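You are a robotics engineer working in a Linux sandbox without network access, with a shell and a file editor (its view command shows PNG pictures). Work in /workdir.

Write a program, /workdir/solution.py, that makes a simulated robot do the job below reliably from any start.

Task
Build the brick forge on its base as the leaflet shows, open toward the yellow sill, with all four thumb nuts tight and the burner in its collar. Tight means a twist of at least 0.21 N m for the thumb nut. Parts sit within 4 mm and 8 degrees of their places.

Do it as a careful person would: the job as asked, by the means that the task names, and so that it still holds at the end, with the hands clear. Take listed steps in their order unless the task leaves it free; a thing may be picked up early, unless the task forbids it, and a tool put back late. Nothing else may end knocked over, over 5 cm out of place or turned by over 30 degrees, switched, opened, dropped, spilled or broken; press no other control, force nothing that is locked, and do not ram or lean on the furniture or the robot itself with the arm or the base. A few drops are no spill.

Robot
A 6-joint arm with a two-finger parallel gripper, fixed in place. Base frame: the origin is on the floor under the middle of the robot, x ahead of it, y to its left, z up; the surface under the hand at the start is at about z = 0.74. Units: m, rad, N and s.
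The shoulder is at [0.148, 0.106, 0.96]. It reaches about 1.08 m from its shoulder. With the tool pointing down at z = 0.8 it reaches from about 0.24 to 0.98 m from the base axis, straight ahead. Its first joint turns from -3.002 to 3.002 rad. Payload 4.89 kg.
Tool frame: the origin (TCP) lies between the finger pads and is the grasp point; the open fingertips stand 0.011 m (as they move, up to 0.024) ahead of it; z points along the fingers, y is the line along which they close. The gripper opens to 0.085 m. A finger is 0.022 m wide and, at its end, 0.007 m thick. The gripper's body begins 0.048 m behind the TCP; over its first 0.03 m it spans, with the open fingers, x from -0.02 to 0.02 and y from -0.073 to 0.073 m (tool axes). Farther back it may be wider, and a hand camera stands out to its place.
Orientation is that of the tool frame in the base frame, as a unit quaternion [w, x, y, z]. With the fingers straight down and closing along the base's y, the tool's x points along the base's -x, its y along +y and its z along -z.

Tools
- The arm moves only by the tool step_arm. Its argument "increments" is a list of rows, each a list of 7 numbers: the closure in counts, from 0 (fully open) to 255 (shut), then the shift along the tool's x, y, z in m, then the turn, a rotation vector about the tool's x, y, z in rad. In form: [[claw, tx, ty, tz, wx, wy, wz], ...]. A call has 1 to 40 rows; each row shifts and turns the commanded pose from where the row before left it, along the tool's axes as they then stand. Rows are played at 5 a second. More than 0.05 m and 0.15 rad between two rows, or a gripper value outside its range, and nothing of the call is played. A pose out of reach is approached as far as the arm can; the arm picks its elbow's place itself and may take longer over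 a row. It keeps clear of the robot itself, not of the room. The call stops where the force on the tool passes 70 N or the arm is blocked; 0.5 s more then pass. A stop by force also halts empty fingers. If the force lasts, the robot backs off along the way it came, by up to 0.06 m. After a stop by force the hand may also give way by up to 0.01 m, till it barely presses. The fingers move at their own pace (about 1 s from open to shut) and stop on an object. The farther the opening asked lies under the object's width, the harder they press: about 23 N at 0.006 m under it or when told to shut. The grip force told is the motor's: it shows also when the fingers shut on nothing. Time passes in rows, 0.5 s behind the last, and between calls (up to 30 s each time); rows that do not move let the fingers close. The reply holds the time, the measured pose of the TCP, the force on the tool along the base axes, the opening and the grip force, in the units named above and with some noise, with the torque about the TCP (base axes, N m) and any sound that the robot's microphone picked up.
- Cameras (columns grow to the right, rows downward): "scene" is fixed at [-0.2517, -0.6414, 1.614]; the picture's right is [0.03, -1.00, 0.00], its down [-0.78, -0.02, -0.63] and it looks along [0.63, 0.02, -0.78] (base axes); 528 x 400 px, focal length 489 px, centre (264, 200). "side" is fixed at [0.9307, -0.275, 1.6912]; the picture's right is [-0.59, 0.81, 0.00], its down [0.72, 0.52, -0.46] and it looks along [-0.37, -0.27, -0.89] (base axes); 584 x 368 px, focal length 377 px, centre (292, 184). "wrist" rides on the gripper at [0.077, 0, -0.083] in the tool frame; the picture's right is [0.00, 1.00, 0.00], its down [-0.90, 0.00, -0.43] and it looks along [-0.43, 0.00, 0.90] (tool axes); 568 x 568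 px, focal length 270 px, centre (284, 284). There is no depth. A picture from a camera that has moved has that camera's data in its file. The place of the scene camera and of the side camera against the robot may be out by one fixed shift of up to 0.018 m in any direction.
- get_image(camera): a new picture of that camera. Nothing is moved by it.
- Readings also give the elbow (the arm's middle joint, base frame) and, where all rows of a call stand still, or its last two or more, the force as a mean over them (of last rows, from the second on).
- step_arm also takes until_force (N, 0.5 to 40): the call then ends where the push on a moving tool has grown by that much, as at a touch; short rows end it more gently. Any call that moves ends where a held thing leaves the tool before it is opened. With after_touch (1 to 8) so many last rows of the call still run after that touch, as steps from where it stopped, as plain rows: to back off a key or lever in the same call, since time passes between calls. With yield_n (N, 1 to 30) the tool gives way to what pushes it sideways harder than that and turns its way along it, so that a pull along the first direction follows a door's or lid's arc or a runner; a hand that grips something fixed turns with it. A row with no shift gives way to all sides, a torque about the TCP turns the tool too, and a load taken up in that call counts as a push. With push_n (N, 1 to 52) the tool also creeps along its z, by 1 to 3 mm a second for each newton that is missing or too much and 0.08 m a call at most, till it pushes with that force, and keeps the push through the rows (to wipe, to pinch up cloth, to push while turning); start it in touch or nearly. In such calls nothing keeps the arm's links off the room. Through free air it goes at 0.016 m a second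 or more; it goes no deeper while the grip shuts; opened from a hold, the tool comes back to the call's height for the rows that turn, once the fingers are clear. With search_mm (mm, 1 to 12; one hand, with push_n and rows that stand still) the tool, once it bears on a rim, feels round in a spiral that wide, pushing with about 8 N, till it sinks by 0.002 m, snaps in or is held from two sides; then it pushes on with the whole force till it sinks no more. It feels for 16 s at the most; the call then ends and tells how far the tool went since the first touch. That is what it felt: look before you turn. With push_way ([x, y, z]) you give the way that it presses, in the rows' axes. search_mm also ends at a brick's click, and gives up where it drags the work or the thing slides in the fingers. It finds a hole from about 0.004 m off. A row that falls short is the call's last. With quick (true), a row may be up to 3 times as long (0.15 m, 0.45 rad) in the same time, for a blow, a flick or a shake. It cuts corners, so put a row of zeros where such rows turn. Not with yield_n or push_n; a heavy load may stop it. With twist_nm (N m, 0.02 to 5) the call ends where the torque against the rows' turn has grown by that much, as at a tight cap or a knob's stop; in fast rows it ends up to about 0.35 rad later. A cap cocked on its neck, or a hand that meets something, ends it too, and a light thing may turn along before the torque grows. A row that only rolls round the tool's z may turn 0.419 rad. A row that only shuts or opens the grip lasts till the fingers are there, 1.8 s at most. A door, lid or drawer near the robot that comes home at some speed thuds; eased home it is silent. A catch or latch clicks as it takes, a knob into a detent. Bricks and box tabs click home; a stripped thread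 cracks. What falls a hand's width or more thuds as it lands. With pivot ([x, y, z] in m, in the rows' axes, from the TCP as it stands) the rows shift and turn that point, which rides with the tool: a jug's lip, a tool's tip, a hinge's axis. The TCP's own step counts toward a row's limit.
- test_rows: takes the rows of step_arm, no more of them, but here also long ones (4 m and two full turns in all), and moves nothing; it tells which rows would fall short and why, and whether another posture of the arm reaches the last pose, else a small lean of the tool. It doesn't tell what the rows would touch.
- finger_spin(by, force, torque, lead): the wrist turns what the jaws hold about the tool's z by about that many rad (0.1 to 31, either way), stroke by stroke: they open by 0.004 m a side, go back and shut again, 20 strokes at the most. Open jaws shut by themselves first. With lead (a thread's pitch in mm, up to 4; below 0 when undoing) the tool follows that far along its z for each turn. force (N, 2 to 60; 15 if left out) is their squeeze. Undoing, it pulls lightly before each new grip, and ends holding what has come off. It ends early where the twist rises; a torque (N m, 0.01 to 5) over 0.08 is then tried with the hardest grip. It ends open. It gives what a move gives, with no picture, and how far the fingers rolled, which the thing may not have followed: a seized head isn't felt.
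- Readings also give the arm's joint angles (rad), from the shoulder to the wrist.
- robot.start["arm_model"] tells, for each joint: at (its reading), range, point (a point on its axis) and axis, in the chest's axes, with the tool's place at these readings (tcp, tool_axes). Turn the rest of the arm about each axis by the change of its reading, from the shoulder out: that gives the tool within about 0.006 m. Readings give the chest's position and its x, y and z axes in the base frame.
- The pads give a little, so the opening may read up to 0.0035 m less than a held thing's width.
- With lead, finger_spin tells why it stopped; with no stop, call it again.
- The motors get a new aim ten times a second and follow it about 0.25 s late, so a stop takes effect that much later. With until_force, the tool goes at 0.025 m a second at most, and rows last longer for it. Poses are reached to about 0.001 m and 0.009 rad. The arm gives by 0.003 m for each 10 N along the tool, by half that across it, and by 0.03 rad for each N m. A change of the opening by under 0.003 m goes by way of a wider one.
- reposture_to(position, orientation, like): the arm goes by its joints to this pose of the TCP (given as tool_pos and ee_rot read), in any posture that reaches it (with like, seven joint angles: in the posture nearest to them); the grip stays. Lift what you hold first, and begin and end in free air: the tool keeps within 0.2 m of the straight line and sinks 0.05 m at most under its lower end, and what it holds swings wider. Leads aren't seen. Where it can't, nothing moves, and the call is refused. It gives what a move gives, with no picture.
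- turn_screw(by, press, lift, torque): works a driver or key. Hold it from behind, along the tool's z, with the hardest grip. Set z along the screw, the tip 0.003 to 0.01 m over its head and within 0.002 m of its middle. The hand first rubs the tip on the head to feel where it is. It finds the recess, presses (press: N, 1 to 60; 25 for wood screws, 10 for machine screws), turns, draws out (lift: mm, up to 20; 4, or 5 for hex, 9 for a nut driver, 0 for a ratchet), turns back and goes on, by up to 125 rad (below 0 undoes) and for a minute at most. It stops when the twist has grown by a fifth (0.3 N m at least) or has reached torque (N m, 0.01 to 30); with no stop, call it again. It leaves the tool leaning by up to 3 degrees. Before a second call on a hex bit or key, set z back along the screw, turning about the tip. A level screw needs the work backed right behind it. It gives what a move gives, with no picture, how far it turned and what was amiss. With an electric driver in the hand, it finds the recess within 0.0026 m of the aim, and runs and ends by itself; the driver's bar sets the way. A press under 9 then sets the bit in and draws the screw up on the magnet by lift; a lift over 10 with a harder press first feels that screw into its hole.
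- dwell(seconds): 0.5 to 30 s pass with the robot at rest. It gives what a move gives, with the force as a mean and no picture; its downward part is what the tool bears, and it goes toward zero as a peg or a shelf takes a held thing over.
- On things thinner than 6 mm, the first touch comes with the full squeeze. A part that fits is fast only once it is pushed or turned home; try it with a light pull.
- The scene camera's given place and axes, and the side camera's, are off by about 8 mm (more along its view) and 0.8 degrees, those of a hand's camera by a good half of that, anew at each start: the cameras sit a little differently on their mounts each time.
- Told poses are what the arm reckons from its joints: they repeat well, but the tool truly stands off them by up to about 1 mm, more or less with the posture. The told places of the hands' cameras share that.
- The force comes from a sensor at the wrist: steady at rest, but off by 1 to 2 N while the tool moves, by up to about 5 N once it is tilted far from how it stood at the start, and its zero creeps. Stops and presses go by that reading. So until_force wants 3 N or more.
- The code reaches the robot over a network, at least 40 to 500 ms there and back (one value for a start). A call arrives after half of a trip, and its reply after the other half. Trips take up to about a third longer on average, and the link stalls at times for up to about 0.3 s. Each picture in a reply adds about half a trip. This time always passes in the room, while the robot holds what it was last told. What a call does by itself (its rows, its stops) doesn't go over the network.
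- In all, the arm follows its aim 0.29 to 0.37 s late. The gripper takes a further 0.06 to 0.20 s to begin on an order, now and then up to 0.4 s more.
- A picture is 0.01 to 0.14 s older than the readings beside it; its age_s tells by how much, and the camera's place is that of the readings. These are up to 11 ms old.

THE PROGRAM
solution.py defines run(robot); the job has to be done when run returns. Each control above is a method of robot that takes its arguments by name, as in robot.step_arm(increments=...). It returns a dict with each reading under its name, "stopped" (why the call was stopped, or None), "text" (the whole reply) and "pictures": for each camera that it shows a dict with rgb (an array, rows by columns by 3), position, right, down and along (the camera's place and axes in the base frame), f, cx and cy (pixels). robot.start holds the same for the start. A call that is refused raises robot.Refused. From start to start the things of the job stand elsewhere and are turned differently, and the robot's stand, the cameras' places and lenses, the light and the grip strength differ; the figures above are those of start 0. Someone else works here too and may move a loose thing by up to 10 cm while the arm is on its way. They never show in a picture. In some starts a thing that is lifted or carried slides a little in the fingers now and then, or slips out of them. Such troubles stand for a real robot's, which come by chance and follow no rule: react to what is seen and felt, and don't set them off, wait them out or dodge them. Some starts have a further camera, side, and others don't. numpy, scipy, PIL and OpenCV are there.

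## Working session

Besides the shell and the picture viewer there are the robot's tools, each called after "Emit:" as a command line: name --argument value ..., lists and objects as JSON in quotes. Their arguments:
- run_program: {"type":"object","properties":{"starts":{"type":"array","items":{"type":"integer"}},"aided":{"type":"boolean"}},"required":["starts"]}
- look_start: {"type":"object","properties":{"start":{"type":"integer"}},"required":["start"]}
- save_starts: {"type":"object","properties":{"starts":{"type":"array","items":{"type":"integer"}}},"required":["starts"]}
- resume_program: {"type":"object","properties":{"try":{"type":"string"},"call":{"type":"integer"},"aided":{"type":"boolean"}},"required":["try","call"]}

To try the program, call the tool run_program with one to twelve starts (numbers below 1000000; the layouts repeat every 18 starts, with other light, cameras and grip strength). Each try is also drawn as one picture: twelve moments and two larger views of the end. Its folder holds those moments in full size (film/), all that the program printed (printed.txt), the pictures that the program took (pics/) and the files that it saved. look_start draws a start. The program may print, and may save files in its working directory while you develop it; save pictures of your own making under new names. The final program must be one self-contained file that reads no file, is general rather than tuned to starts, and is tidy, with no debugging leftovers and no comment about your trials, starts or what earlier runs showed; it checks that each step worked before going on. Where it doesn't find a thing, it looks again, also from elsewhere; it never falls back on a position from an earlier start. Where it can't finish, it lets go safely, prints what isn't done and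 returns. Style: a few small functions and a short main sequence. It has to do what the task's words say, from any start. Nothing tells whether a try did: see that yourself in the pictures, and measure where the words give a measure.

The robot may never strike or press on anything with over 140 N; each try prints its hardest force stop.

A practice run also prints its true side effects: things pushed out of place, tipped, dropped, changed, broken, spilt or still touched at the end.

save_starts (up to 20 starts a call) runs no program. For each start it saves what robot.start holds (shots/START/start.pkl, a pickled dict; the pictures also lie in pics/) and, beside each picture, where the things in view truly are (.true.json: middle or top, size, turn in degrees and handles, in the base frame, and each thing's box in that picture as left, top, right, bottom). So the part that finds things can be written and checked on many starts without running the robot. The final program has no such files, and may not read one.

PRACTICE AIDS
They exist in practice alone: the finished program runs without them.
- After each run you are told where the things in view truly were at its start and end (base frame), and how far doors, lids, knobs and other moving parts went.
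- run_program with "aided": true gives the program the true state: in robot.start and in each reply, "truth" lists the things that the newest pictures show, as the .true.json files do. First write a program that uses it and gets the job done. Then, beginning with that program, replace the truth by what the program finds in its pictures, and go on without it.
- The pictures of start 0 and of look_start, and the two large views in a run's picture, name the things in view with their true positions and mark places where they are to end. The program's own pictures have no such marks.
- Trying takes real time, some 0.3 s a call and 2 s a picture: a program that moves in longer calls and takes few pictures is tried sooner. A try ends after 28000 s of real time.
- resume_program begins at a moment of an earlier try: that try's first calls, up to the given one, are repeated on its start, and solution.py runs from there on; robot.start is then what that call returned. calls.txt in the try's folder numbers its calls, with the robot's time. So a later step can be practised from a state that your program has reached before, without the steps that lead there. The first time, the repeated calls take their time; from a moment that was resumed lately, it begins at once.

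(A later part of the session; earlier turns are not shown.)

```bash
cd /workdir && cat src/a_model.py src/b_vision.py src/c_arm.py
```

```text
"""Builds the brick forge: three courses of bricks, the roof, four thumb nuts and the burner.

The wrist camera is calibrated on the bench, and every part is found by fitting its edges to the
pictures.  Each part is looked at before it is picked, again in the hand, and again in its place.
"""
import contextlib
import functools
import itertools
from collections import Counter, namedtuple

import cv2
import numpy as np
from scipy import ndimage
from scipy.optimize import least_squares
from scipy.spatial.transform import Rotation

X, Y, Z = np.eye(3)


# ---------------------------------------------------------------- geometry

def pose(position=(0, 0, 0), turn=(0, 0, 0)):
    frame = np.eye(4)
    frame[:3, :3] = Rotation.from_rotvec(turn).as_matrix()
    frame[:3, 3] = position
    return frame


def shifted(frame, step):
    return pose(step) @ frame


def carry(frame, points):
    return points @ frame[:3, :3].T + frame[:3, 3]


def turn_of(frame):
    return Rotation.from_matrix(frame[:3, :3]).as_rotvec()


def unit(vector):
    return vector / (np.linalg.norm(vector, axis=-1, keepdims=True) + 1e-12)


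def heading(angle):
    return np.array([np.cos(angle), np.sin(angle), 0])


def bearing(vector):
    return np.arctan2(vector[1], vector[0])


def wrap(angle):
    return (angle + np.pi) % (2 * np.pi) - np.pi


def swing(start, end):
    """The shortest turn that takes one direction to another."""
    axis = np.cross(start, end)
    return unit(axis) * np.arctan2(np.linalg.norm(axis), start @ end)


def apart(a, b):
    return np.linalg.norm(a[:3, 3] - b[:3, 3])


def tilt(frame):
    return np.arccos(frame[2, 2].clip(-1, 1))


inv = np.linalg.inv

# ---------------------------------------------------------------- the things

Solid = namedtuple("Solid", "middle half round")


def block(x, y, z):
    """A box from its spans in mm; a single number is a span to both sides."""
    spans = np.array([(-s, s) if np.isscalar(s) else s for s in (x, y, z)]) / 1000
    return Solid(spans.mean(1), abs(spans[:, 1] - spans[:, 0]) / 2, False)


def drum(radius, z, x=0, y=0):
    return block((x - radius, x + radius), (y - radius, y + radius), z)._replace(round=True)


def brick(length, *holes):
    return [block(length / 2, 18, 16)], [(x, 0, z, 5) for x in holes for z in (-16, 16)]


RODS = [(x, y) for y in (52, -52) for x in (-82, 82)]
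BENCH, FLOOR, ROD_TOP = 0.74, 0.764, 0.892

# Solids and the rims of holes (x, y, z, radius in mm).  The base has its sill toward -y.
MODELS = {
    "long": brick(200, -82, 82),
    "medium": brick(140, -52, 52),
    "short": brick(103, 33.5),
    "plain": brick(125),
    "roof": ([block(100, 70, 11), drum(16, (11, 41))], [(x, y, 11, 5) for x, y in RODS] + [(0, 0, 41, 12)]),
    "nut": ([drum(14.3, (-3, 8)), drum(9, (-8, -3))], [(0, 0, 8, 4), (0, 0, -8, 4)]),
    "burner": ([drum(16, (27, 42)), drum(11, (-61.5, 30)), drum(15, (-16.5, -10.5)), drum(4, (40, 61.5))], []),
    "base": ([block(100, (-100, 70), (-18, 0)), block(115, (-105, 85), (-24, -18)),
              block(60, (-105, -100), (-18, 0))] + [drum(4, (0, 128), x, y) for x, y in RODS], []),
    "leaflet": ([block(1, 210, (0, 320))], []),
}
BRICKS = ("long", "medium", "short", "plain")
WIDTHS = {"roof": 0.032, "nut": 0.030, "burner": 0.032, **dict.fromkeys(BRICKS, 0.036)}

# The first solid's log colour ratios (red / green, green / blue) less the bench's, and their spread.
TINTS = {"long": (-.10, .14, .16), "medium": (0, .15, .16), "short": (-.15, 0, .16), "plain": (.07, .03, .16),
         "roof": (-.20, -.13, .2), "base": (-.07, .22, .2), "burner": (-.27, -.37, .4)}


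def fingertip(opening):
    """How far the fingertips stand ahead of the tool's origin."""
    return 0.024 - 1.8 * opening ** 2


def hand_solids(opening):
    gap, tip = opening * 500, fingertip(opening) * 1000
    finger = [(11, 0, 8, tip - 20, tip), (12, 0, 13, tip - 40, tip - 20), (19, 0, 34, -48, tip - 40)]
    return [block(x, (side * (gap + inner), side * (gap + outer)), (back, front))
            for x, inner, outer, back, front in finger for side in (-1, 1)] + [
        block(8, 60 + gap * 0.32, (-60, -48)), block(20, 60 + gap * 0.32, (-100, -57)), drum(40, (-200, -100)),
        block((-56, -28), 19, (-130, -83)), block((68, 98), 20, (-115, -84)), block((56, 68), 20, (-115, -91))]


def grid(*spans):
    return np.stack(np.meshgrid(*spans, indexing="ij"), -1).reshape(-1, len(spans))


def skin(solids, step):
    """Points on the solids' surfaces, about one step apart."""
    out = []
    for middle, half, is_round in solids:
        spans = [np.linspace(-1, 1, int(2 * h / step) + 2) for h in half]
        points = np.vstack([grid(*[(-1, 1) if j == i else spans[j] for j in range(3)]) for i in range(3)])
        if is_round:
            points[:, :2] = unit(points[:, :2]) * abs(points[:, :2]).max(1, keepdims=True)
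        out.append(middle + points * half)
    return np.vstack(out)


def hidden(solids, frame, eye, points):
    """Whether the way from each point to the eye leads through one of the solids."""
    to_local = inv(frame)
    points = carry(to_local, points)
    way = carry(to_local, eye) - points + 1e-9
    out = np.zeros(len(points), bool)
    for middle, half, is_round in solids:
        p, half = points - middle, half - 0.0003
        first, last = np.sort([(-half - p) / way, (half - p) / way], axis=0)
        if is_round:
            a, b = (way[:, :2] ** 2).sum(1), (p * way)[:, :2].sum(1)
            root = np.sqrt(np.maximum(b * b - a * ((p[:, :2] ** 2).sum(1) - half[0] ** 2), 0))
            first[:, :2], last[:, :2] = ((-b - root) / a)[:, None], ((-b + root) / a)[:, None]
        out |= first.max(1).clip(min=0) < last.min(1).clip(max=1)
    return out


def edges(kind, eye):
    """Points along a thing's edges and outline for this eye, with the edges' directions."""
    def line(middle, axis, half):
        steps = np.linspace(-1, 1, int(half / 0.002) + 3)[1:-1, None]
        return np.hstack([middle + steps * half * axis, np.tile(axis, (len(steps), 1))])

    def circle(middle, radius):
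        spokes = np.array([heading(a) for a in np.linspace(0, 2 * np.pi, int(radius * 1500) + 10, False)])
        return np.hstack([middle + radius * spokes, np.cross(Z, spokes)])

    solids, holes = MODELS[kind]
    out = [circle(np.array(hole[:3]) / 1000, hole[3] / 1000) for hole in holes]
    for middle, half, is_round in solids:
        if is_round:
            toward = eye - middle
            spread = np.arccos(min(1, half[0] / np.hypot(*toward[:2])))
            out += [circle(middle + side * half[2] * Z, half[0]) for side in (-1, 1)]
            out += [line(middle + half[0] * heading(bearing(toward) + side * spread), Z, half[2]) for side in (-1, 1)]
        else:
            for i, axis in enumerate(np.eye(3)):
                for corner in grid(*[(0,) if j == i else (-1, 1) for j in range(3)]):
                    toward = eye - middle - corner * half
                    # Faces that are seen edge-on show no edges of their own.
                    breadths = corner * toward * 2 * half.prod() / half[i] / half / (toward @ toward)
                    if breadths.max() > 0.01:
                        out.append(line(middle + corner * half, axis, half[i]))
    return np.hsplit(np.vstack(out), 2)


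def inside(solids, points, margin):
    return any((abs(points - middle) < half + margin).all(1).any() for middle, half, _ in solids)


class Thing:
    """A thing at its pose, with how well the pictures bear it out."""

    def __init__(self, kind, frame, support=0.0):
        self.kind, self.frame, self.support = kind, frame, support
        self.solids, self.holes = MODELS[kind]

    def points(self, step):
        return carry(self.frame, skin(self.solids, step))

    def clashes(self, other):
        gap = apart(self.frame, other.frame)
        return gap < 0.015 or gap < 0.3 and any(inside(a.solids, carry(inv(a.frame), b.points(0.008)), -0.004)
                                                for a, b in ((self, other), (other, self)))


# ---------------------------------------------------------------- seeing

class Camera:
    """How the wrist camera truly sits against its told place, and how it shows the bench's wood."""
    mount, wood = np.eye(4), np.zeros(3, "f4")


class View:
    """A picture of the wrist camera, with the camera's place and the hand that is in the way."""

    def __init__(self, picture, tool, opening, camera):
        self.rgb, self.f = picture["rgb"], picture["f"]
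        self.centre = np.array([picture["cx"], picture["cy"]]) - 0.5
        self.told = pose(picture["position"])
        self.told[:3, :3] = np.column_stack([picture[axis] for axis in ("right", "down", "along")])
        self.tool, self.opening, self.camera = tool, opening, camera
        smooth = cv2.GaussianBlur(self.rgb.astype("f4"), (0, 0), 0.7)
        self.shade = smooth @ np.array([[.33, 1.5, 0], [.34, -1.5, 1.2], [.33, 0, -1.2]], "f4")
        self.logs = np.log(smooth + 4) @ np.array([[1, 0, 0], [-1, 1, 1], [0, -1, 0]], "f4")

    @property
    def frame(self):
        return self.told @ self.camera.mount

    @property
    def eye(self):
        return self.frame[:3, 3]

    def project(self, points):
        local = carry(inv(self.frame), points)
        return self.centre + self.f * local[..., :2] / local[..., 2:].clip(min=1e-3)

    def rays(self, pixels):
        return unit(np.c_[(pixels - self.centre) / self.f, np.ones(len(pixels))] @ self.frame[:3, :3].T)

    def on_plane(self, pixels, height):
        rays = self.rays(pixels)
        return self.eye + rays * ((height - self.eye[2]) / rays[:, 2:].clip(max=-1e-3))

    def shows(self, points, others=()):
        pixels = self.project(points)
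        free = ((pixels > 3) & (pixels < np.array(self.rgb.shape[1::-1]) - 4)).all(1)
        hand = [s._replace(half=s.half + 0.0015) for s in hand_solids(self.opening)[:8]]
        free &= ~hidden(hand, self.tool, self.eye, points)
        for other in others:
            free &= ~hidden(other.solids, other.frame, self.eye, points)
        return free

    def tint(self, pixels):
        return sample(self.logs, pixels) - self.camera.wood


def sample(image, pixels):
    rows = np.asarray(pixels, "f4").reshape(len(pixels), -1, 2)
    values = cv2.remap(image, rows, None, cv2.INTER_LINEAR, borderMode=cv2.BORDER_REPLICATE)
    return values.reshape(pixels.shape[:-1] + image.shape[2:])


def wood_colour(views):
    logs = np.vstack([view.logs[::4, ::4].reshape(-1, 3) for view in views])
    return np.median(logs[(logs[:, 0] > 0.12) & (logs[:, 0] > logs[:, 1]) & (logs[:, 2] > 3.3)], axis=0)


def camera_mount(views):
    """The camera's true place against its told one, from spots that several pictures show."""
    sift, spots = cv2.SIFT_create(1500, contrastThreshold=0.008), []
    for view in views:
        keys, codes = sift.detectAndCompute(cv2.cvtColor(view.rgb, cv2.COLOR_RGB2GRAY), None)
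        pixels = np.array([key.pt for key in keys]) - 0.25
        free = view.shows(view.eye + 0.3 * view.rays(pixels))
        spots.append((np.c_[(pixels - view.centre) / view.f, np.ones(len(pixels))][free], codes[free]))
    pairs = [(i, j, spots[i][0][best.queryIdx], spots[j][0][best.trainIdx])
             for i, j in itertools.combinations(range(len(views)), 2)
             for best, second in cv2.BFMatcher().knnMatch(spots[i][1], spots[j][1], k=2)
             if best.distance < 0.75 * second.distance]
    first, second, ray_a, ray_b = map(np.array, zip(*pairs))

    def misses(mount):
        frames = np.array([view.told for view in views]) @ pose(mount[:3], mount[3:])
        a = unit(np.einsum("nij,nj->ni", frames[first, :3, :3], ray_a))
        b = unit(np.einsum("nij,nj->ni", frames[second, :3, :3], ray_b))
        line = frames[second, :3, 3] - frames[first, :3, 3]
        scale = np.sqrt((np.cross(a, line) ** 2 + np.cross(b, line) ** 2).sum(1))
        return np.r_[views[0].f * (line * np.cross(a, b)).sum(1) / scale, mount / 0.01]

    mount = np.zeros(6)
    for tolerance in (3, 1, 0.3):
        mount = least_squares(misses, mount, loss="cauchy", f_scale=tolerance, x_scale=0.001).x
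    return pose(mount[:3], mount[3:])


def edge_misses(thing, view, reach, others):
    """For the visible edge points: the way across to the picture's edge (pixels), how clear
    that edge is (0 to 1), and how a small move of the thing would shift them."""
    points, ways = edges(thing.kind, carry(inv(thing.frame), view.eye))
    points, ways = carry(thing.frame, points), ways @ thing.frame[:3, :3].T
    free = view.shows(points, [thing, *others])
    if not free.any():
        return np.zeros((0, 8))
    points, ways = points[free], ways[free]
    pixels = view.project(points)
    along = unit(view.project(points + 1e-4 * ways) - pixels)
    across = along[:, ::-1] * (1, -1)
    steps = np.arange(-reach - 1, reach + 1.1, 0.5)
    probes = pixels[:, None] + steps[:, None] * across[:, None]
    profile = sum(sample(view.shade, probes + side * along[:, None]) for side in (-1.3, 0, 1.3)) / 3
    slope = np.linalg.norm(profile[:, 2:] - profile[:, :-2], axis=2) / (profile[..., 0].mean(1)[:, None] + 15)
    left, mid, right = slope[:, :-2], slope[:, 1:-1], slope[:, 2:]
    clear = ((mid - 0.015) / 0.05).clip(0, 1) * ((mid >= left) & (mid > right))
    best = np.arange(len(points)), (clear * mid ** 0.5 * np.exp(-1.5 * (steps[2:-2] / reach) ** 2)).argmax(1)
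    miss = steps[2:-2][best[1]] + 0.25 * ((right - left) / (2 * mid - left - right).clip(min=1e-6))[best].clip(-1, 1)
    gain = np.column_stack([((view.project(points + 1e-4 * axis) - pixels) * across).sum(1) for axis in (X, Y, Z)])
    return np.column_stack([miss, clear[best], 1e4 * gain, 1e4 * np.cross(points - thing.frame[:3, 3], gain)])


def fit(thing, views, slack, others=(), reaches=(10, 7, 5, 3, 2, 2)):
    """The thing, moved so that its edges lie on those in the pictures.  slack tells how far it
    may be off along and about its own axes; its support is the share of edges that were met."""
    start, thing = thing.frame, Thing(thing.kind, thing.frame.copy())
    axes = np.kron(np.eye(2), start[:3, :3])
    firmness = axes / np.square(slack) @ axes.T
    for reach in reaches:
        found = np.vstack([edge_misses(thing, view, reach, others) for view in views])
        miss, clear, gain = found[:, 0], found[:, 1], found[:, 2:]
        gone = np.r_[thing.frame[:3, 3] - start[:3, 3], turn_of(thing.frame @ inv(start))]
        step = np.zeros(6)
        for _ in range(5):
            weighted = gain.T * clear / (1 + ((miss - gain @ step) / (0.25 * reach)) ** 2)
            step = np.linalg.solve(weighted @ gain + firmness, weighted @ miss - firmness @ gone)
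        thing.frame[:3, :3] = pose(turn=step[3:])[:3, :3] @ thing.frame[:3, :3]
        thing.frame[:3, 3] += step[:3]
        thing.support = (clear * (abs(miss - gain @ step) < 0.9)).sum() / max(len(miss), 30)
    return thing


def likeness(thing, views, others):
    """How well the pictures bear out a thing's colour and the dark of its holes (0 to 1)."""
    face = carry(thing.frame, skin(thing.solids[:1], 0.006))
    tints = np.vstack([view.tint(view.project(face))[view.shows(face, [thing, *others])] for view in views])
    if len(tints) < 10:
        return 0.0
    dark = []
    for view, (x, y, z, radius) in itertools.product(views, thing.holes):
        spots = carry(thing.frame, ((x, y, z) + radius * grid((0, -1.7, 1.7), (0, -1.7, 1.7), [0])) / 1000)
        facing = np.sign(z) * thing.frame[:3, 2] @ unit(view.eye - spots[0])
        if facing > 0.6 and view.shows(spots, [thing, *others]).all():
            light = view.tint(view.project(spots))[:, 2]
            dark.append(light[0] < np.median(light) - 0.25)
    tint = np.median(tints[tints[:, 2] >= np.percentile(tints[:, 2], 0 if thing.solids[0].round else 65)], axis=0)
    if thing.kind == "nut":
        # Brass is yellow, or pale and bright where it glints.
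        alike = np.interp(tint @ (-0.5, 1, 0.4), (0.05, 0.3), (0, 1))
    else:
        *colour, spread = TINTS[thing.kind]
        alike = np.exp(-((tint[:2] - colour) ** 2).sum() / spread ** 2)
    return alike * (0.6 + 0.4 * np.mean(dark) if dark else 0.9)

# ---------------------------------------------------------------- the arm

SHOULDER = np.array([0.06, 0, 0.96])
DOWN = pose(turn=np.pi * Y)
OPEN = 0.085
TWISTS = (0.30, 0.30, 0.30, 0.27, 0.24, 0.24)


class Trouble(Exception):
    """A step that did not go as planned."""


def upright(position, yaw, lean=0.0):
    """A pose of the tool that points down; a negative lean lowers the camera's side."""
    return pose(position, yaw * Z) @ DOWN @ pose(turn=lean * Y)


def wrist(position, way):
    """For a tool that points this way: the wrist's three joints, and the tool's pose at no roll."""
    hub = position - 0.242 * way
    out = hub - SHOULDER
    side = heading(bearing(out) + np.arccos(min(1, 0.134 / np.hypot(*out[:2]))))
    ahead = unit(np.cross(way, side))
    frame = pose(position)
    frame[:3, :3] = np.column_stack([-ahead, np.cross(ahead, way), way])
    return np.array([hub, hub - 0.1 * ahead, hub - 0.1 * ahead - 0.134 * side]), frame


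def roll_of(tool):
    return turn_of(inv(wrist(tool[:3, 3], tool[:3, 2])[1]) @ tool)[2]


def reachable(tool):
    """Whether the arm gets there, clear of its own body and of the mast on its stand."""
    joints, _ = wrist(tool[:3, 3], tool[:3, 2])
    out = joints[2] - SHOULDER
    return (0.3 < np.linalg.norm(out) < 0.813 and bearing(out) > -1.8 and tool[2, 2] < -0.48
            and unit(joints[2] - joints[1]) @ tool[:3, 2] < 0.62 and abs(roll_of(tool)) < 2.85)


def raised(tool, height):
    """The tool lifted to at least this height, and drawn toward the middle of the arm's reach as far as needed."""
    tool = shifted(tool, max(0, height - tool[2, 3]) * Z)
    middle = SHOULDER + 0.55 * heading(max(bearing(tool[:3, 3] - SHOULDER), -1.2))
    inward = unit((middle - tool[:3, 3]) * (1, 1, 0))
    return next(filter(reachable, (shifted(tool, step * inward) for step in np.arange(0, 0.3, 0.01))), tool)


def above(tool, height):
    """The tool drawn back from a thing: upward, but square to the line along which it closes."""
    return shifted(tool, height * unit(Z - tool[2, 1] * tool[:3, 1]))


def path(start, end, stride=0.045):
    """Poses a row apart on the straight way, on which the wrist rolls within its range."""
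    rolls = roll_of(start), roll_of(end)
    for count in itertools.count(int(apart(start, end) / stride) + 1):
        frames = [start]
        for share in np.arange(1, count + 1) / count:
            mixed = start + share * (end - start)
            frames.append(wrist(mixed[:3, 3], unit(mixed[:3, 2]))[1] @ pose(turn=np.interp(share, (0, 1), rolls) * Z))
            if np.linalg.norm(turn_of(inv(frames[-2]) @ frames[-1])) > 0.14:
                break
        else:
            return frames[1:]


class Arm:
    """The robot, with the pose last commanded (aim) and what it holds (load, in the tool's frame)."""

    def __init__(self, robot):
        self.robot, self.reading, self.camera = robot, robot.start, Camera()
        self.aim, self.claw, self.load = self.tool, 0, None

    @property
    def tool(self):
        frame = pose(self.reading["tool_pos"])
        frame[:3, :3] = Rotation.from_quat(np.roll(self.reading["ee_rot"], -1)).as_matrix()
        return frame

    @property
    def opening(self):
        return self.reading["width"]

    @property
    def held(self):
        return Thing(self.load.kind, self.tool @ self.load.frame)

    def holding(self, frame, height=0.0):
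        """The pose of the tool that holds its load this high over the given pose."""
        return shifted(frame, height * Z) @ inv(self.load.frame)

    def play(self, frames, **options):
        """Goes through these poses; tells whether it got to the last one."""
        steps = [inv(a) @ b for a, b in zip([self.aim, *frames], frames)]
        rows = [[self.claw, *step[:3, 3].tolist(), *turn_of(step).tolist()] for step in steps]
        for first in range(0, len(rows), 40):
            self.reading = self.robot.step_arm(increments=rows[first:first + 40], **options)
            if self.reading["stopped"]:
                break
        miss = frames[-1][:3, 3] - self.tool[:3, 3]
        arrived = not self.reading["stopped"] and np.linalg.norm(miss) < 0.008
        # The joints stick a little, so that one reading tells the commanded pose only in part.
        trust = 0.3 if apart(self.aim, frames[-1]) > 0.005 else 0
        self.aim = shifted(self.tool, (1 - trust) * miss) if arrived else self.tool
        if self.load and self.opening < 0.006:
            self.load = None
            raise Trouble("it slipped out of the fingers")
        return arrived

    def move(self, *goals, stride=0.045):
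        frames = [frame for a, b in zip([self.aim, *goals], goals) for frame in path(a, b, stride)]
        if not self.play(frames + frames[-1:] * 2):
            raise Trouble(f"the arm was held up ({self.reading['stopped']})")

    def feel(self, goal, force, stride=0.002):
        """A slow move that ends at a touch; tells whether the way was free."""
        return self.play(path(self.aim, goal, stride), until_force=force)

    def grip(self, opening):
        self.claw = int(round(255 * (1 - min(opening, OPEN) / OPEN)))
        self.play([self.aim] * 3)

    def release(self, opening):
        self.load = None
        self.grip(opening)
        self.move(raised(above(self.aim, 0.045), 0), stride=0.015)

    def wriggle(self):
        """Presses lightly downward and feels round for a way past a ledge."""
        self.play([self.aim] * 2, push_n=6, search_mm=2, push_way=(-self.aim[2, :3]).tolist())
        self.aim = self.tool

    def spin(self, twist):
        """Screws on what is between the fingers by a few turns; tells whether it came up to this twist."""
        self.reading = self.robot.finger_spin(by=31, torque=twist, lead=1.25)
        self.aim, self.claw = self.tool, int(255 * (1 - min(self.opening, OPEN) / OPEN))
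        return "rose to the torque" in (self.reading["stopped"] or "")

    def look(self):
        picture = self.robot.get_image(camera="wrist")["pictures"]["wrist"]
        return View(picture, self.tool, self.opening, self.camera)
```

```bash
cd /workdir && cat src/d_find.py src/e_plan.py src/f_bench.py
```

```text
# ---------------------------------------------------------------- finding

LOOSE = [0.01] * 3 + [0.25] * 3
FLAT = [0.01, 0.01, 0.01, 1e-5, 1e-5, 0.1]
ROLLS = (0, -0.4, 0.4, np.pi / 2)
CONVINCING = {"base": 0.45, "roof": 0.5, "nut": 0.5, "burner": 0.4, **dict.fromkeys(BRICKS, 0.53)}


def rectangles(view, kinds, height, cell=0.003):
    """Where the picture shows the level top face of one of these kinds: (score, kind, frame)."""
    middle = view.on_plane(view.centre[None] * (1, 0.75), height)[0]
    count = int(min(0.42, 1.1 * (view.eye[2] - height)) / cell)
    span = np.arange(-count, count + 1) * cell
    points = middle + grid(span, span, [0])
    free = view.shows(points).reshape(len(span), -1)
    tint = view.tint(view.project(points).reshape(len(span), -1, 2))
    alike = {kind: (np.exp(-((tint[..., :2] - TINTS[kind][:2]) ** 2).sum(2) / 0.012) * free).astype("f4") for kind in kinds}
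    for degrees in range(0, 180, 5):
        spin = cv2.getRotationMatrix2D((count, count), -degrees, 1)
        turned = cv2.warpAffine(tint * np.array([2, 2, 1], "f4"), spin, free.shape, borderMode=cv2.BORDER_REPLICATE)
        slopes = np.gradient(turned, axis=(0, 1))
        for kind in kinds:
            rows, columns = np.rint(MODELS[kind][0][0].half[:2] / cell).astype(int).tolist()
            ends = np.linalg.norm(cv2.blur(slopes[0], (2 * columns - 3, 1)), axis=2)
            sides = np.linalg.norm(cv2.blur(slopes[1], (1, rows)), axis=2)
            ends, sides = cv2.dilate(ends, np.ones((3, 1))), cv2.dilate(sides, np.ones((1, 3)))
            rim = [np.roll(ends, s * rows, 0) for s in (-1, 1)]
            rim += [np.roll(sides, (s * rows // 2, t * columns), (0, 1)) for s in (-1, 1) for t in (-1, 1)]
            score = 6 / sum(0.16 / edge.clip(1e-4, 0.16) for edge in rim)
            score *= cv2.blur(cv2.warpAffine(alike[kind], spin, free.shape), (2 * columns - 3, 2 * rows - 3))
            for i, j in np.argwhere((score > 0.35) & (score == cv2.dilate(score, np.ones((11, 11))))):
                yield score[i, j], kind, pose(middle, np.radians(degrees) * Z) @ pose((span[i], span[j], 0))


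def patches(view, kind, height):
    """Where the picture shows a patch of a nut's yellow or the burner's blue: (score, kind, frame)."""
    sign, size, limits = (1, 0.008, (0.14, 0.25, 0.38)) if kind == "nut" else (-1, 0.016, (0.22, 0.33))
    colour = sign * (view.logs[..., 1] - view.camera.wood[1])
    for limit in limits:
        labels, _ = ndimage.label(ndimage.binary_fill_holes(ndimage.binary_opening(colour > limit, iterations=2)))
        for index in ndimage.value_indices(labels, ignore_value=0).values():
            points = view.on_plane(np.column_stack(index[::-1]), height)
            middle = points.mean(0)
            spreads, axes = np.linalg.eigh(np.cov(points.T))
            misfit = np.hypot(np.sqrt(spreads[2]) / size - 1, np.sqrt(abs(spreads[1])) / 0.0075 - 1)
            if misfit < 0.7 and view.shows(middle[None])[0]:
                yield (1 - misfit) * (0.7 + 0.8 * limit), kind, pose(middle, bearing(axes[:, 2]) * Z)


def guesses(view, kinds, level):
    """Hints of things that rest at about this level, each with the ways in which it may lie there."""
    for group, height in ((BRICKS, 0.036), (["roof"], 0.038), (["base"], 0.024)):
        for score, kind, frame in rectangles(view, group, level + height) if set(group) & set(kinds) else ():
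            middle, half, _ = MODELS[kind][0][0]
            turns, rolls = (0, np.pi) if kind in ("short", "base") else [0], ROLLS if kind in BRICKS else [0]
            yield score, kind, [frame @ pose(-half[2] * Z, turn * Z) @ pose(-middle, roll * X) for turn, roll in grid(turns, rolls)]
    for score, kind, frame in patches(view, "nut", level + 0.017) if "nut" in kinds else ():
        yield score, kind, nut_poses(frame[:3, 3] - 0.005 * Z)
    for score, kind, frame in patches(view, "burner", level + 0.088) if "burner" in kinds else ():
        yield score, kind, [shifted(frame, -0.022 * Z)]
    for score, kind, frame in patches(view, "burner", level + 0.02) if "burner" in kinds else ():
        yield score, kind, [frame @ pose(turn=side * np.pi / 2 * Y) @ pose(-0.02 * Z) for side in (-1, 1)]


def nut_poses(middle):
    leans = [0 * X, np.pi * X] + [lean * heading(turn) for lean in (0.8, np.pi / 2) for turn in np.arange(6) * np.pi / 3]
    return [pose(middle, lean) for lean in leans]


def recognise(kind, frames, views, others, slack=LOOSE):
    """The best fit from these starting poses; its support also tells of its colour and holes."""
    things = [fit(Thing(kind, frame), views, FLAT if kind == "base" else slack, others) for frame in frames]
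    for thing in things:
        thing.support *= likeness(thing, views, others)
    return max(things, key=lambda thing: thing.support)


def discover(missing, views, known=(), level=BENCH, plausible=lambda frame: True):
    """Those of the missing things (a list of kinds) that the pictures show beside the known ones."""
    missing, known, found, tried, doubtful = list(missing), list(known), [], [], []

    def wanted(thing):
        return thing.kind in missing and plausible(thing.frame) and not any(map(thing.clashes, known + found))

    def accept(thing):
        if thing.support > CONVINCING[thing.kind] and wanted(thing):
            found.append(thing)
            missing.remove(thing.kind)

    hints = [hint for view in views for hint in guesses(view, missing, level)]
    for _, kind, frames in sorted(hints, key=lambda hint: -hint[0]):
        guess = Thing(kind, shifted(frames[0], 0.006 * Z))
        if not any(kind == old.kind and apart(guess.frame, old.frame) < 0.007 for old in tried) and wanted(guess):
            tried.append(guess)
            near = [other for other in known + found if apart(other.frame, guess.frame) < 0.25]
            showing = [view for view in views if view.shows(guess.points(0.02)).any()]
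            thing = recognise(kind, frames, showing or views, near)
            accept(thing) if thing.support > 0.72 else doubtful.append(thing)
    for thing in sorted(doubtful, key=lambda thing: -thing.support):
        accept(thing)
    return found


def find_leaflet(desk, views):
    """The leaflet, which leans back behind the base."""
    starts = [desk @ pose((ahead, left, 0), turn * Z) @ pose(turn=np.pi / 6 * Y)
              for ahead, left, turn in grid((0.15, 0.19, 0.23), (-0.04, 0, 0.04), (-0.2, 0, 0.2))]
    slack = [0.02, 0.03, 0.02, 0.03, 1e-4, 0.1]
    fits = [fit(Thing("leaflet", start), views, slack, reaches=(20, 14, 10, 7, 5, 3, 2)) for start in starts]
    return max(fits, key=lambda thing: thing.support)

# ---------------------------------------------------------------- planning

CELL, CELLS = 0.002, 800
Plan = namedtuple("Plan", "cost thing grip opening goal release")


def disc(size):
    return cv2.getStructuringElement(cv2.MORPH_ELLIPSE, (size, size))


class Ground:
    """What the pictures have shown of the bench itself: bare wood, mat, or something else."""

    def __init__(self, desk):
        self.corner = desk[:2, 3] - CELL * CELLS / 2
        self.points = grid(*self.corner[:, None] + CELL * (np.arange(CELLS) + 0.5), [BENCH + 0.009])
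        self.wood, self.mat, self.covered = np.zeros((3, CELLS, CELLS), "u1")
        ahead, left, _ = carry(inv(desk), self.points).T.reshape(3, CELLS, CELLS)
        self.walls = (ahead > 0.4) | (left < -0.63)
        self.heights = np.full((CELLS, CELLS), BENCH, "f4")

    def cells(self, points):
        return tuple(((points[:, :2] - self.corner) / CELL).astype(int).clip(0, CELLS - 1).T)

    def note(self, views, things):
        for view in views:
            pixels = view.project(self.points).reshape(CELLS, CELLS, 2)
            red, green, light = cv2.blur(view.tint(pixels), (3, 3)).transpose(2, 0, 1)
            lit = (light > -1) & ((pixels > 0) & (pixels < 2 * view.centre)).all(2)
            self.wood |= cv2.morphologyEx((lit & (np.hypot(red, green) < 0.13)).astype("u1"), cv2.MORPH_OPEN, disc(3))
            self.mat |= cv2.morphologyEx((lit & (red < -0.31) & (green > -0.06)).astype("u1"), cv2.MORPH_OPEN, disc(5))
        for thing in things:
            self.covered[self.cells(thing.points(0.004))] = 1
        mats, only_mat = np.zeros_like(self.mat), cv2.morphologyEx(self.mat & ~self.wood, cv2.MORPH_OPEN, disc(5))
        labels, _ = ndimage.label(cv2.dilate(only_mat, disc(25)))
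        for index in ndimage.value_indices(labels * only_mat, ignore_value=0).values():
            if len(index[0]) > 1500:
                corners = cv2.boxPoints(cv2.minAreaRect(np.column_stack(index[::-1]).astype("f4")))
                cv2.fillConvexPoly(mats, np.rint(corners).astype("i4"), 1)
        bare = cv2.morphologyEx(self.wood | self.mat | cv2.dilate(self.covered, disc(17)), cv2.MORPH_CLOSE, disc(9))
        self.heights = (BENCH + np.where(bare, 0.009 * mats, 0.04) + self.walls).astype("f4")


class Relief:
    """The heights of all that stands on the bench, as maps with ever wider margins."""

    def __init__(self, ground, things):
        self.cells, self.heights = ground.cells, ground.heights.copy()
        for thing in things:
            points = thing.points(0.0015)
            np.maximum.at(self.heights, self.cells(points), points[:, 2].astype("f4"))
        self.maps = [cv2.dilate(self.heights, disc(size)) + 0.002 for size in (3, 5, 9)]

    def cramp(self, points):
        """How tight it is for these points: nothing with ample room, infinite if they would touch."""
        cells = self.cells(points)
        return next((cost for heights, cost in zip(self.maps, (np.inf, 6, 2)) if (heights[cells] > points[:, 2]).any()), 0)

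    def room(self, tool, width):
        """The cost and the opening of the best way to stand here round a thing of this width."""
        if not reachable(tool) or self.cramp(wrist_points(tool)) == np.inf:
            return np.inf, 0
        strain = 0.2 * abs(roll_of(tool)) + 12 * (np.pi - tilt(tool)) ** 3
        return min((strain + cost + self.cramp(carry(tool, hand_points(width + spare))), width + spare)
                   for cost, spare in ((0, 0.016), (2, 0.010), (5, 0.006)))


@functools.cache
def hand_points(opening):
    solids = hand_solids(opening)
    body = [solid._replace(half=solid.half + 0.002) for solid in solids[6:]]
    return np.vstack([skin(solids[:6] + body, 0.005), skin([drum(50, (-300, -200))], 0.02)])


def wrist_points(tool):
    return (wrist(tool[:3, 3], tool[:3, 2])[0][:, None] + 0.085 * unit(grid(*[(-1, 0, 1)] * 3))).reshape(-1, 3)


class Grip:
    """The pose of the tool in a thing's frame as it takes the thing, and as it then holds it.
    The two differ where the pads come askew and tip the thing square."""

    def __init__(self, cost, hold, askew=0.0):
        self.cost, self.take, self.hold = cost, pose(turn=askew * X) @ hold, hold


def grip_at(kind, spot, turn, lean=0.0):
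    """The pose of the tool that has the middles of its pads at this spot."""
    return upright(spot, turn, lean) @ pose((0.010 - fingertip(WIDTHS[kind])) * Z)


def brick_grips(kind):
    """Across a brick near its middle or else toward an end, also where it lies on its side."""
    alongs = [x for x in (0, 7, -7, 15, -15, 25, -25, 40, -40, 55, -55) if abs(x) + 11 < 1000 * MODELS[kind][0][0].half[0]]
    heights = [(0, 2), (0, 7), (0, 11), (-np.pi / 2, 10), (-np.pi / 2, 14)]
    for x, (roll, z), lean, turn in itertools.product(alongs, heights, range(-50, 51, 10), (0, np.pi)):
        frame = grip_at(kind, (x / 1000, 0, z / 1000), turn, np.radians(lean))
        for askew in (0, -0.15, 0.15, -0.3, 0.3) if z < 11 else [0]:
            yield Grip(abs(x) / 6 + z / 3 + abs(lean) / 5 + 120 * abs(askew), pose(turn=roll * X) @ frame, askew)


def round_grips(kind):
    """Across the round head of a thing, from every side, with the middles of the pads or else nearer their tips."""
    head, most_lean, holds = {
        "roof": (26, 50, [(0, 0, 0), (2, 0, 6)]),
        "burner": (35, 90, [(0, 0, 0), (3, 0, 4), (6, 4, 4), (6, -4, 4), (9, 6, 6), (9, -6, 6)]),
        "nut": (2.5, 180, [(0, 0, 3.5), (3, 0, 6.5), (7, 0, 9.5), (9, 4, 8), (9, -4, 8), (12, 7, 9.5), (12, -7, 9.5)])}[kind]
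    for (cost, aside, back), lean, turn in itertools.product(holds, range(-most_lean, most_lean + 1, 10), range(0, 360, 15)):
        frame = grip_at(kind, head / 1000 * Z, np.radians(turn), np.radians(lean))
        yield Grip(cost + abs(lean) / 5, frame @ pose(np.array([aside, 0, -back]) / 1000))


@functools.cache
def grips(kind):
    """The ways to hold a thing, the best first."""
    hand, body = hand_solids(WIDTHS[kind] + 0.012), skin(MODELS[kind][0], 0.004)
    ways = brick_grips(kind) if kind in BRICKS else round_grips(kind)
    return sorted((grip for grip in ways if not inside(hand, carry(inv(grip.hold), body), 0.003)), key=lambda grip: grip.cost)


def plan(thing, goals, relief, ways, rise=0.03):
    """The best of these grips with which the thing can be both taken and set down at a goal,
    coming down to it by this much."""
    best, bound, width = None, np.inf, WIDTHS[thing.kind]
    for grip in itertools.takewhile(lambda grip: grip.cost < bound, ways):
        tool = thing.frame @ grip.take
        if tool[2, 2] > 0 or not reachable(above(tool, 0.045)):
            continue
        cost, opening = relief.room(tool, width)
        cost += grip.cost + 3 * abs(tool[2, 1])
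        for goal in goals:
            tool = goal @ grip.hold
            if cost < bound and reachable(shifted(tool, rise * Z)):
                more, release = relief.room(tool, width)
                if cost + more < bound:
                    bound = cost + more
                    best = Plan(bound, thing, grip, opening, goal, release)
    return best


# ---------------------------------------------------------------- the bench

class Slot:
    """A part's possible poses on the base, the length of its way in, and its last nudge
    out of its neighbours' way (given in mm and degrees).  A nut is to be held along its axis."""

    def __init__(self, kind, position, turns, depth, snug=(0, 0)):
        self.kind, self.depth, self.snug = kind, depth / 1000, np.array([*snug, 0]) / 1000
        self.most_lean = 0.1 if kind == "nut" else 0.9
        self.places = [pose(np.array(position) / 1000, np.radians(turn) * Z) for turn in turns]


def outer_course(z):
    return [Slot("long", (0, 52, z), (0, 180), 144 - z, (0, 0.8))] + [
        Slot("short", (x, -18.5, z), [270], 144 - z, (0, -0.4)) for x in (-82, 82)]


WALLS = [*outer_course(16),
         *[Slot("medium", (side * 82, 0, 48), (90, 270), 96, (side * 0.8, 0)) for side in (-1, 1)],
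         Slot("plain", (0, 52, 48), (0, 180), 32),
         *outer_course(80)]
ROOF = Slot("roof", (0, 0, 107), (0, 180), 32)
NUTS = [Slot("nut", (*RODS[corner], 126), range(0, 360, 45), 10) for corner in (0, 3, 1, 2)]
BURNER = Slot("burner", (0, 0, 164), range(0, 360, 30), 45)
SLOTS = [*WALLS, ROOF, *NUTS, BURNER]

# Poses of the tool against the base: ahead, to the left, above the bench, turned and leaning.
OVERVIEW = [(-0.02, 0, 0.33, 0, 0), (-0.02, 0.33, 0.33, 0, 0), (-0.2, 0.33, 0.33, 0, 0),
            (-0.2, 0, 0.33, 0, 0), (-0.2, -0.33, 0.33, 0, 0), (-0.02, -0.33, 0.33, 0, 0)]
CLOSE_UPS = [(-0.06, -0.04, 0.27, 1.3, -0.35), (0.03, 0.02, 0.21, 1.3, 0),
             (0.03, -0.13, 0.21, -1.3, 0.35), (0.03, 0, 0.21, 0, 0)]


def attitudes(thing):
    """The ways to set a thing down, the best first: upright or a step toward that, else as it lies.
    A nut that is upside down goes onto its rim; a brick on its side is rolled till it will tip upright."""
    lies = pose(turn=turn_of(thing.frame))
    if tilt(thing.frame) < 0.9:
        return [pose()]
    if thing.kind in BRICKS:
        return [pose(turn=0.68 * X), lies]
    return [pose(turn=np.pi / 2 * X * (tilt(thing.frame) > 2.1)), lies] if thing.kind == "nut" else [lies]


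class Bench:
    """Where everything is: the base, the leaflet, the parts that are built in and the loose ones.
    It also notes the grips that have been tried for the slot at hand."""

    def __init__(self, base, leaflet):
        self.base, self.leaflet, self.built, self.loose, self.tried = base, leaflet, {}, [], set()
        self.desk = pose((*leaflet.frame[:2, 3], BENCH), (bearing(leaflet.frame[:3, 1]) - np.pi / 2) * Z) @ pose(-0.18 * X)
        self.ground = Ground(self.desk)

    @property
    def forge(self):
        return [self.base] + [Thing(part.kind, self.base.frame @ part.frame) for part in self.built.values()]

    def others(self, thing=None):
        return [other for other in self.forge + self.loose + [self.leaflet] if other is not thing]

    def relief(self, without=None):
        return Relief(self.ground, self.others(without))

    def ways(self, kind):
        return [grip for grip in grips(kind) if grip not in self.tried]

    def missing(self):
        needed = Counter(slot.kind for slot in SLOTS if slot not in self.built)
        return list((needed - Counter(thing.kind for thing in self.loose)).elements())

    def plausible(self, frame):
        ahead, left, _ = carry(inv(self.desk), frame[:3, 3])
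        behind, beside, _ = carry(inv(self.leaflet.frame), frame[:3, 3])
        return -0.5 < ahead < 0.32 and abs(left) < 0.6 and (behind < 0 or abs(beside) > 0.21)

    def find_parts(self, views, levels=(BENCH,)):
        for level in levels:
            self.loose += discover(self.missing(), views, self.others(), level, self.plausible)
        self.ground.note(views, self.others())

    def gone(self, thing, views):
        """Whether the pictures that would show a thing well do not bear it out."""
        others, top = self.others(thing), thing.points(0.01)
        top = top[top[:, 2] > top[:, 2].max() - 0.006]
        views = [view for view in views if apart(view.frame, thing.frame) < 0.45 and view.shows(top, others).mean() > 0.7]
        return bool(views) and recognise(thing.kind, [thing.frame], views, others).support < 0.7 * CONVINCING[thing.kind]

    def follow_base(self, views, in_the_way=()):
        """Keeps track of the base, which may slide; tells whether it was seen."""
        others, slack = [*self.others(self.base), *in_the_way], [0.003, 0.003, 1e-5, 1e-5, 1e-5, 0.03]
        near, far = fit(self.base, views, slack, others, (4, 3, 2, 2)), fit(self.base, views, slack, others)
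        seen = far if far.support > near.support + 0.1 else near
        if seen.support > 0.35:
            self.base = seen
        return seen is self.base

    def shelves(self, thing, attitude, relief):
        """Poses for a thing just over the clearest spots of the bare bench, from left to right."""
        room = ndimage.distance_transform_edt(relief.heights < BENCH + 0.001) * CELL
        body, frames = skin(thing.solids, 0.006), []
        for left in np.arange(-0.3, 0.4, 0.16):
            spots = carry(self.desk, grid(np.arange(-0.36, -0.1, 0.02), left + np.arange(-0.04, 0.05, 0.04), [0.001]))
            merit = room[relief.cells(spots)].clip(max=0.11) + 0.2 * np.linalg.norm(spots[:, :2], axis=1).clip(max=0.6)
            spot = spots[merit.argmax()] - carry(attitude, body)[:, 2].min() * Z
            frames += [pose(spot, turn * Z) @ attitude for turn in np.arange(8) * np.pi / 4]
        return [frame for frame in frames if not relief.cramp(carry(frame, body) + 0.004 * Z)]

    def filling(self, slot, thing, relief, most_lean=None):
        """The best plan that takes this thing into the slot."""
        ways = [grip for grip in self.ways(slot.kind) if np.pi - tilt(grip.hold) < (most_lean or slot.most_lean)]
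        return plan(thing, [self.base.frame @ place for place in slot.places], relief, ways, slot.depth + 0.025)

    def put_aside(self, things, slot=None):
        """A plan that lays one of these things in the clear, so that it can go on from there toward the slot."""
        for thing in things:
            relief = self.relief(thing)
            for attitude in attitudes(thing):
                goals = self.shelves(thing, attitude, relief)
                if slot and tilt(attitude) < (0.1 if thing.kind in BRICKS else 2.1):
                    most_lean = 0.9 if tilt(attitude) > 0.1 else slot.most_lean
                    goals = [goal for goal in goals if self.filling(slot, Thing(thing.kind, goal), relief, most_lean)]
                if goals and (option := plan(thing, goals, relief, self.ways(thing.kind))):
                    return option

    def hemmed_in(self):
        """The loose parts that would be hard to get at once the forge stands."""
        forge = [Thing(slot.kind, self.base.frame @ slot.places[0]) for slot in SLOTS[:-1]]
        relief = Relief(self.ground, forge + [self.base, self.leaflet])
        return [thing for thing in self.loose if apart(thing.frame, self.base.frame) < 0.25 and not any(
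            grip.cost + relief.room(thing.frame @ grip.take, WIDTHS[thing.kind])[0] < 10 for grip in grips(thing.kind))]


def travel(arm, bench, goal):
    """Goes up, across well above everything that stands on the bench, and down to the goal."""
    relief, points = bench.relief(), hand_points(round(arm.opening, 2))
    if arm.load:
        points = np.vstack([points, arm.load.points(0.005)])
    for height in np.arange(ROD_TOP + 0.04, 1.2, 0.02):
        ends = raised(arm.aim, height), raised(goal, height)
        if not any(relief.cramp(carry(frame, points) - 0.025 * Z) for frame in path(*ends, 0.015)):
            break
    arm.move(*ends, goal)


def find_base(arm):
    """Looks for the base round the spot at which the scene camera is aimed."""
    scene = arm.reading["pictures"]["scene"]
    eye, way = np.array(scene["position"]), np.array(scene["along"])
    middle = eye + way * (BENCH - eye[2]) / way[2]
    for ahead, left in ((-0.1, 0), (-0.05, 0.15), (-0.05, -0.15), (-0.15, 0.35), (-0.15, -0.35)):
        lookout = pose(middle, bearing(middle - SHOULDER) * Z) @ upright((ahead, left, 0.42), 0)
        arm.move(raised(arm.aim, 1.14), raised(lookout, 0))
        view = arm.look()
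        arm.camera.wood = wood_colour([view])
        for base in discover(["base"], [view]):
            return base, view
    raise Trouble("the base was not found")


def survey(arm):
    """Looks over the bench, calibrates the camera on it, and finds the things."""
    base, first = find_base(arm)
    outward, yaw = bearing(base.frame[:3, 3]), bearing(base.frame[:3, 0])
    desk = pose((*base.frame[:2, 3], BENCH), (outward + wrap(4 * (yaw - outward)) / 4) * Z)
    views = [first]
    for *position, turn, lean in OVERVIEW + CLOSE_UPS:
        arm.move(raised(desk @ upright(position, turn, lean), 0))
        views.append(arm.look())
    arm.camera.wood, arm.camera.mount = wood_colour(views), camera_mount(views)
    wide = views[:1 + len(OVERVIEW)]
    base = next(iter(discover(["base"], wide)), base)
    bench = Bench(fit(base, views, FLAT), find_leaflet(desk, wide))
    bench.find_parts(wide)
    return bench


def look_round(arm, bench, spot, turn=0.0):
    """Looks at a spot from two sides, forgets what is gone from there and finds what has come."""
    views = []
    spot = carry(bench.desk, carry(inv(bench.desk), spot).clip((-0.3, -0.45, 0), (0.1, 0.45, 0)))
    for side in (-0.8, 0.8):
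        travel(arm, bench, raised(upright((*spot[:2], 1.05), bearing(spot) + turn + side), 0))
        arm.grip(OPEN)
        views.append(arm.look())
    if not bench.follow_base(views) and np.linalg.norm((spot - bench.base.frame[:3, 3])[:2]) < 0.15:
        bench.base = next(iter(discover(["base"], views)), bench.base)
    bench.loose = [thing for thing in bench.loose if not bench.gone(thing, views)]
    return views


def search(arm, bench, kind):
    """Goes over the whole bench until a part of this kind is known."""
    levels = {BENCH, FLOOR} | {round(float(part.frame[2, 3] + part.solids[0].half[2]) + FLOOR, 3) for part in bench.built.values()}
    spots = carry(bench.desk, grid((0.03, -0.2), (0, 0.33, -0.33), [0]))
    for turn, spot in itertools.product((0, 1.2, -1.2), spots):
        if any(thing.kind == kind for thing in bench.loose):
            return
        bench.find_parts(look_round(arm, bench, spot, turn), sorted(levels) if (spot == spots[0]).all() else [BENCH])
```

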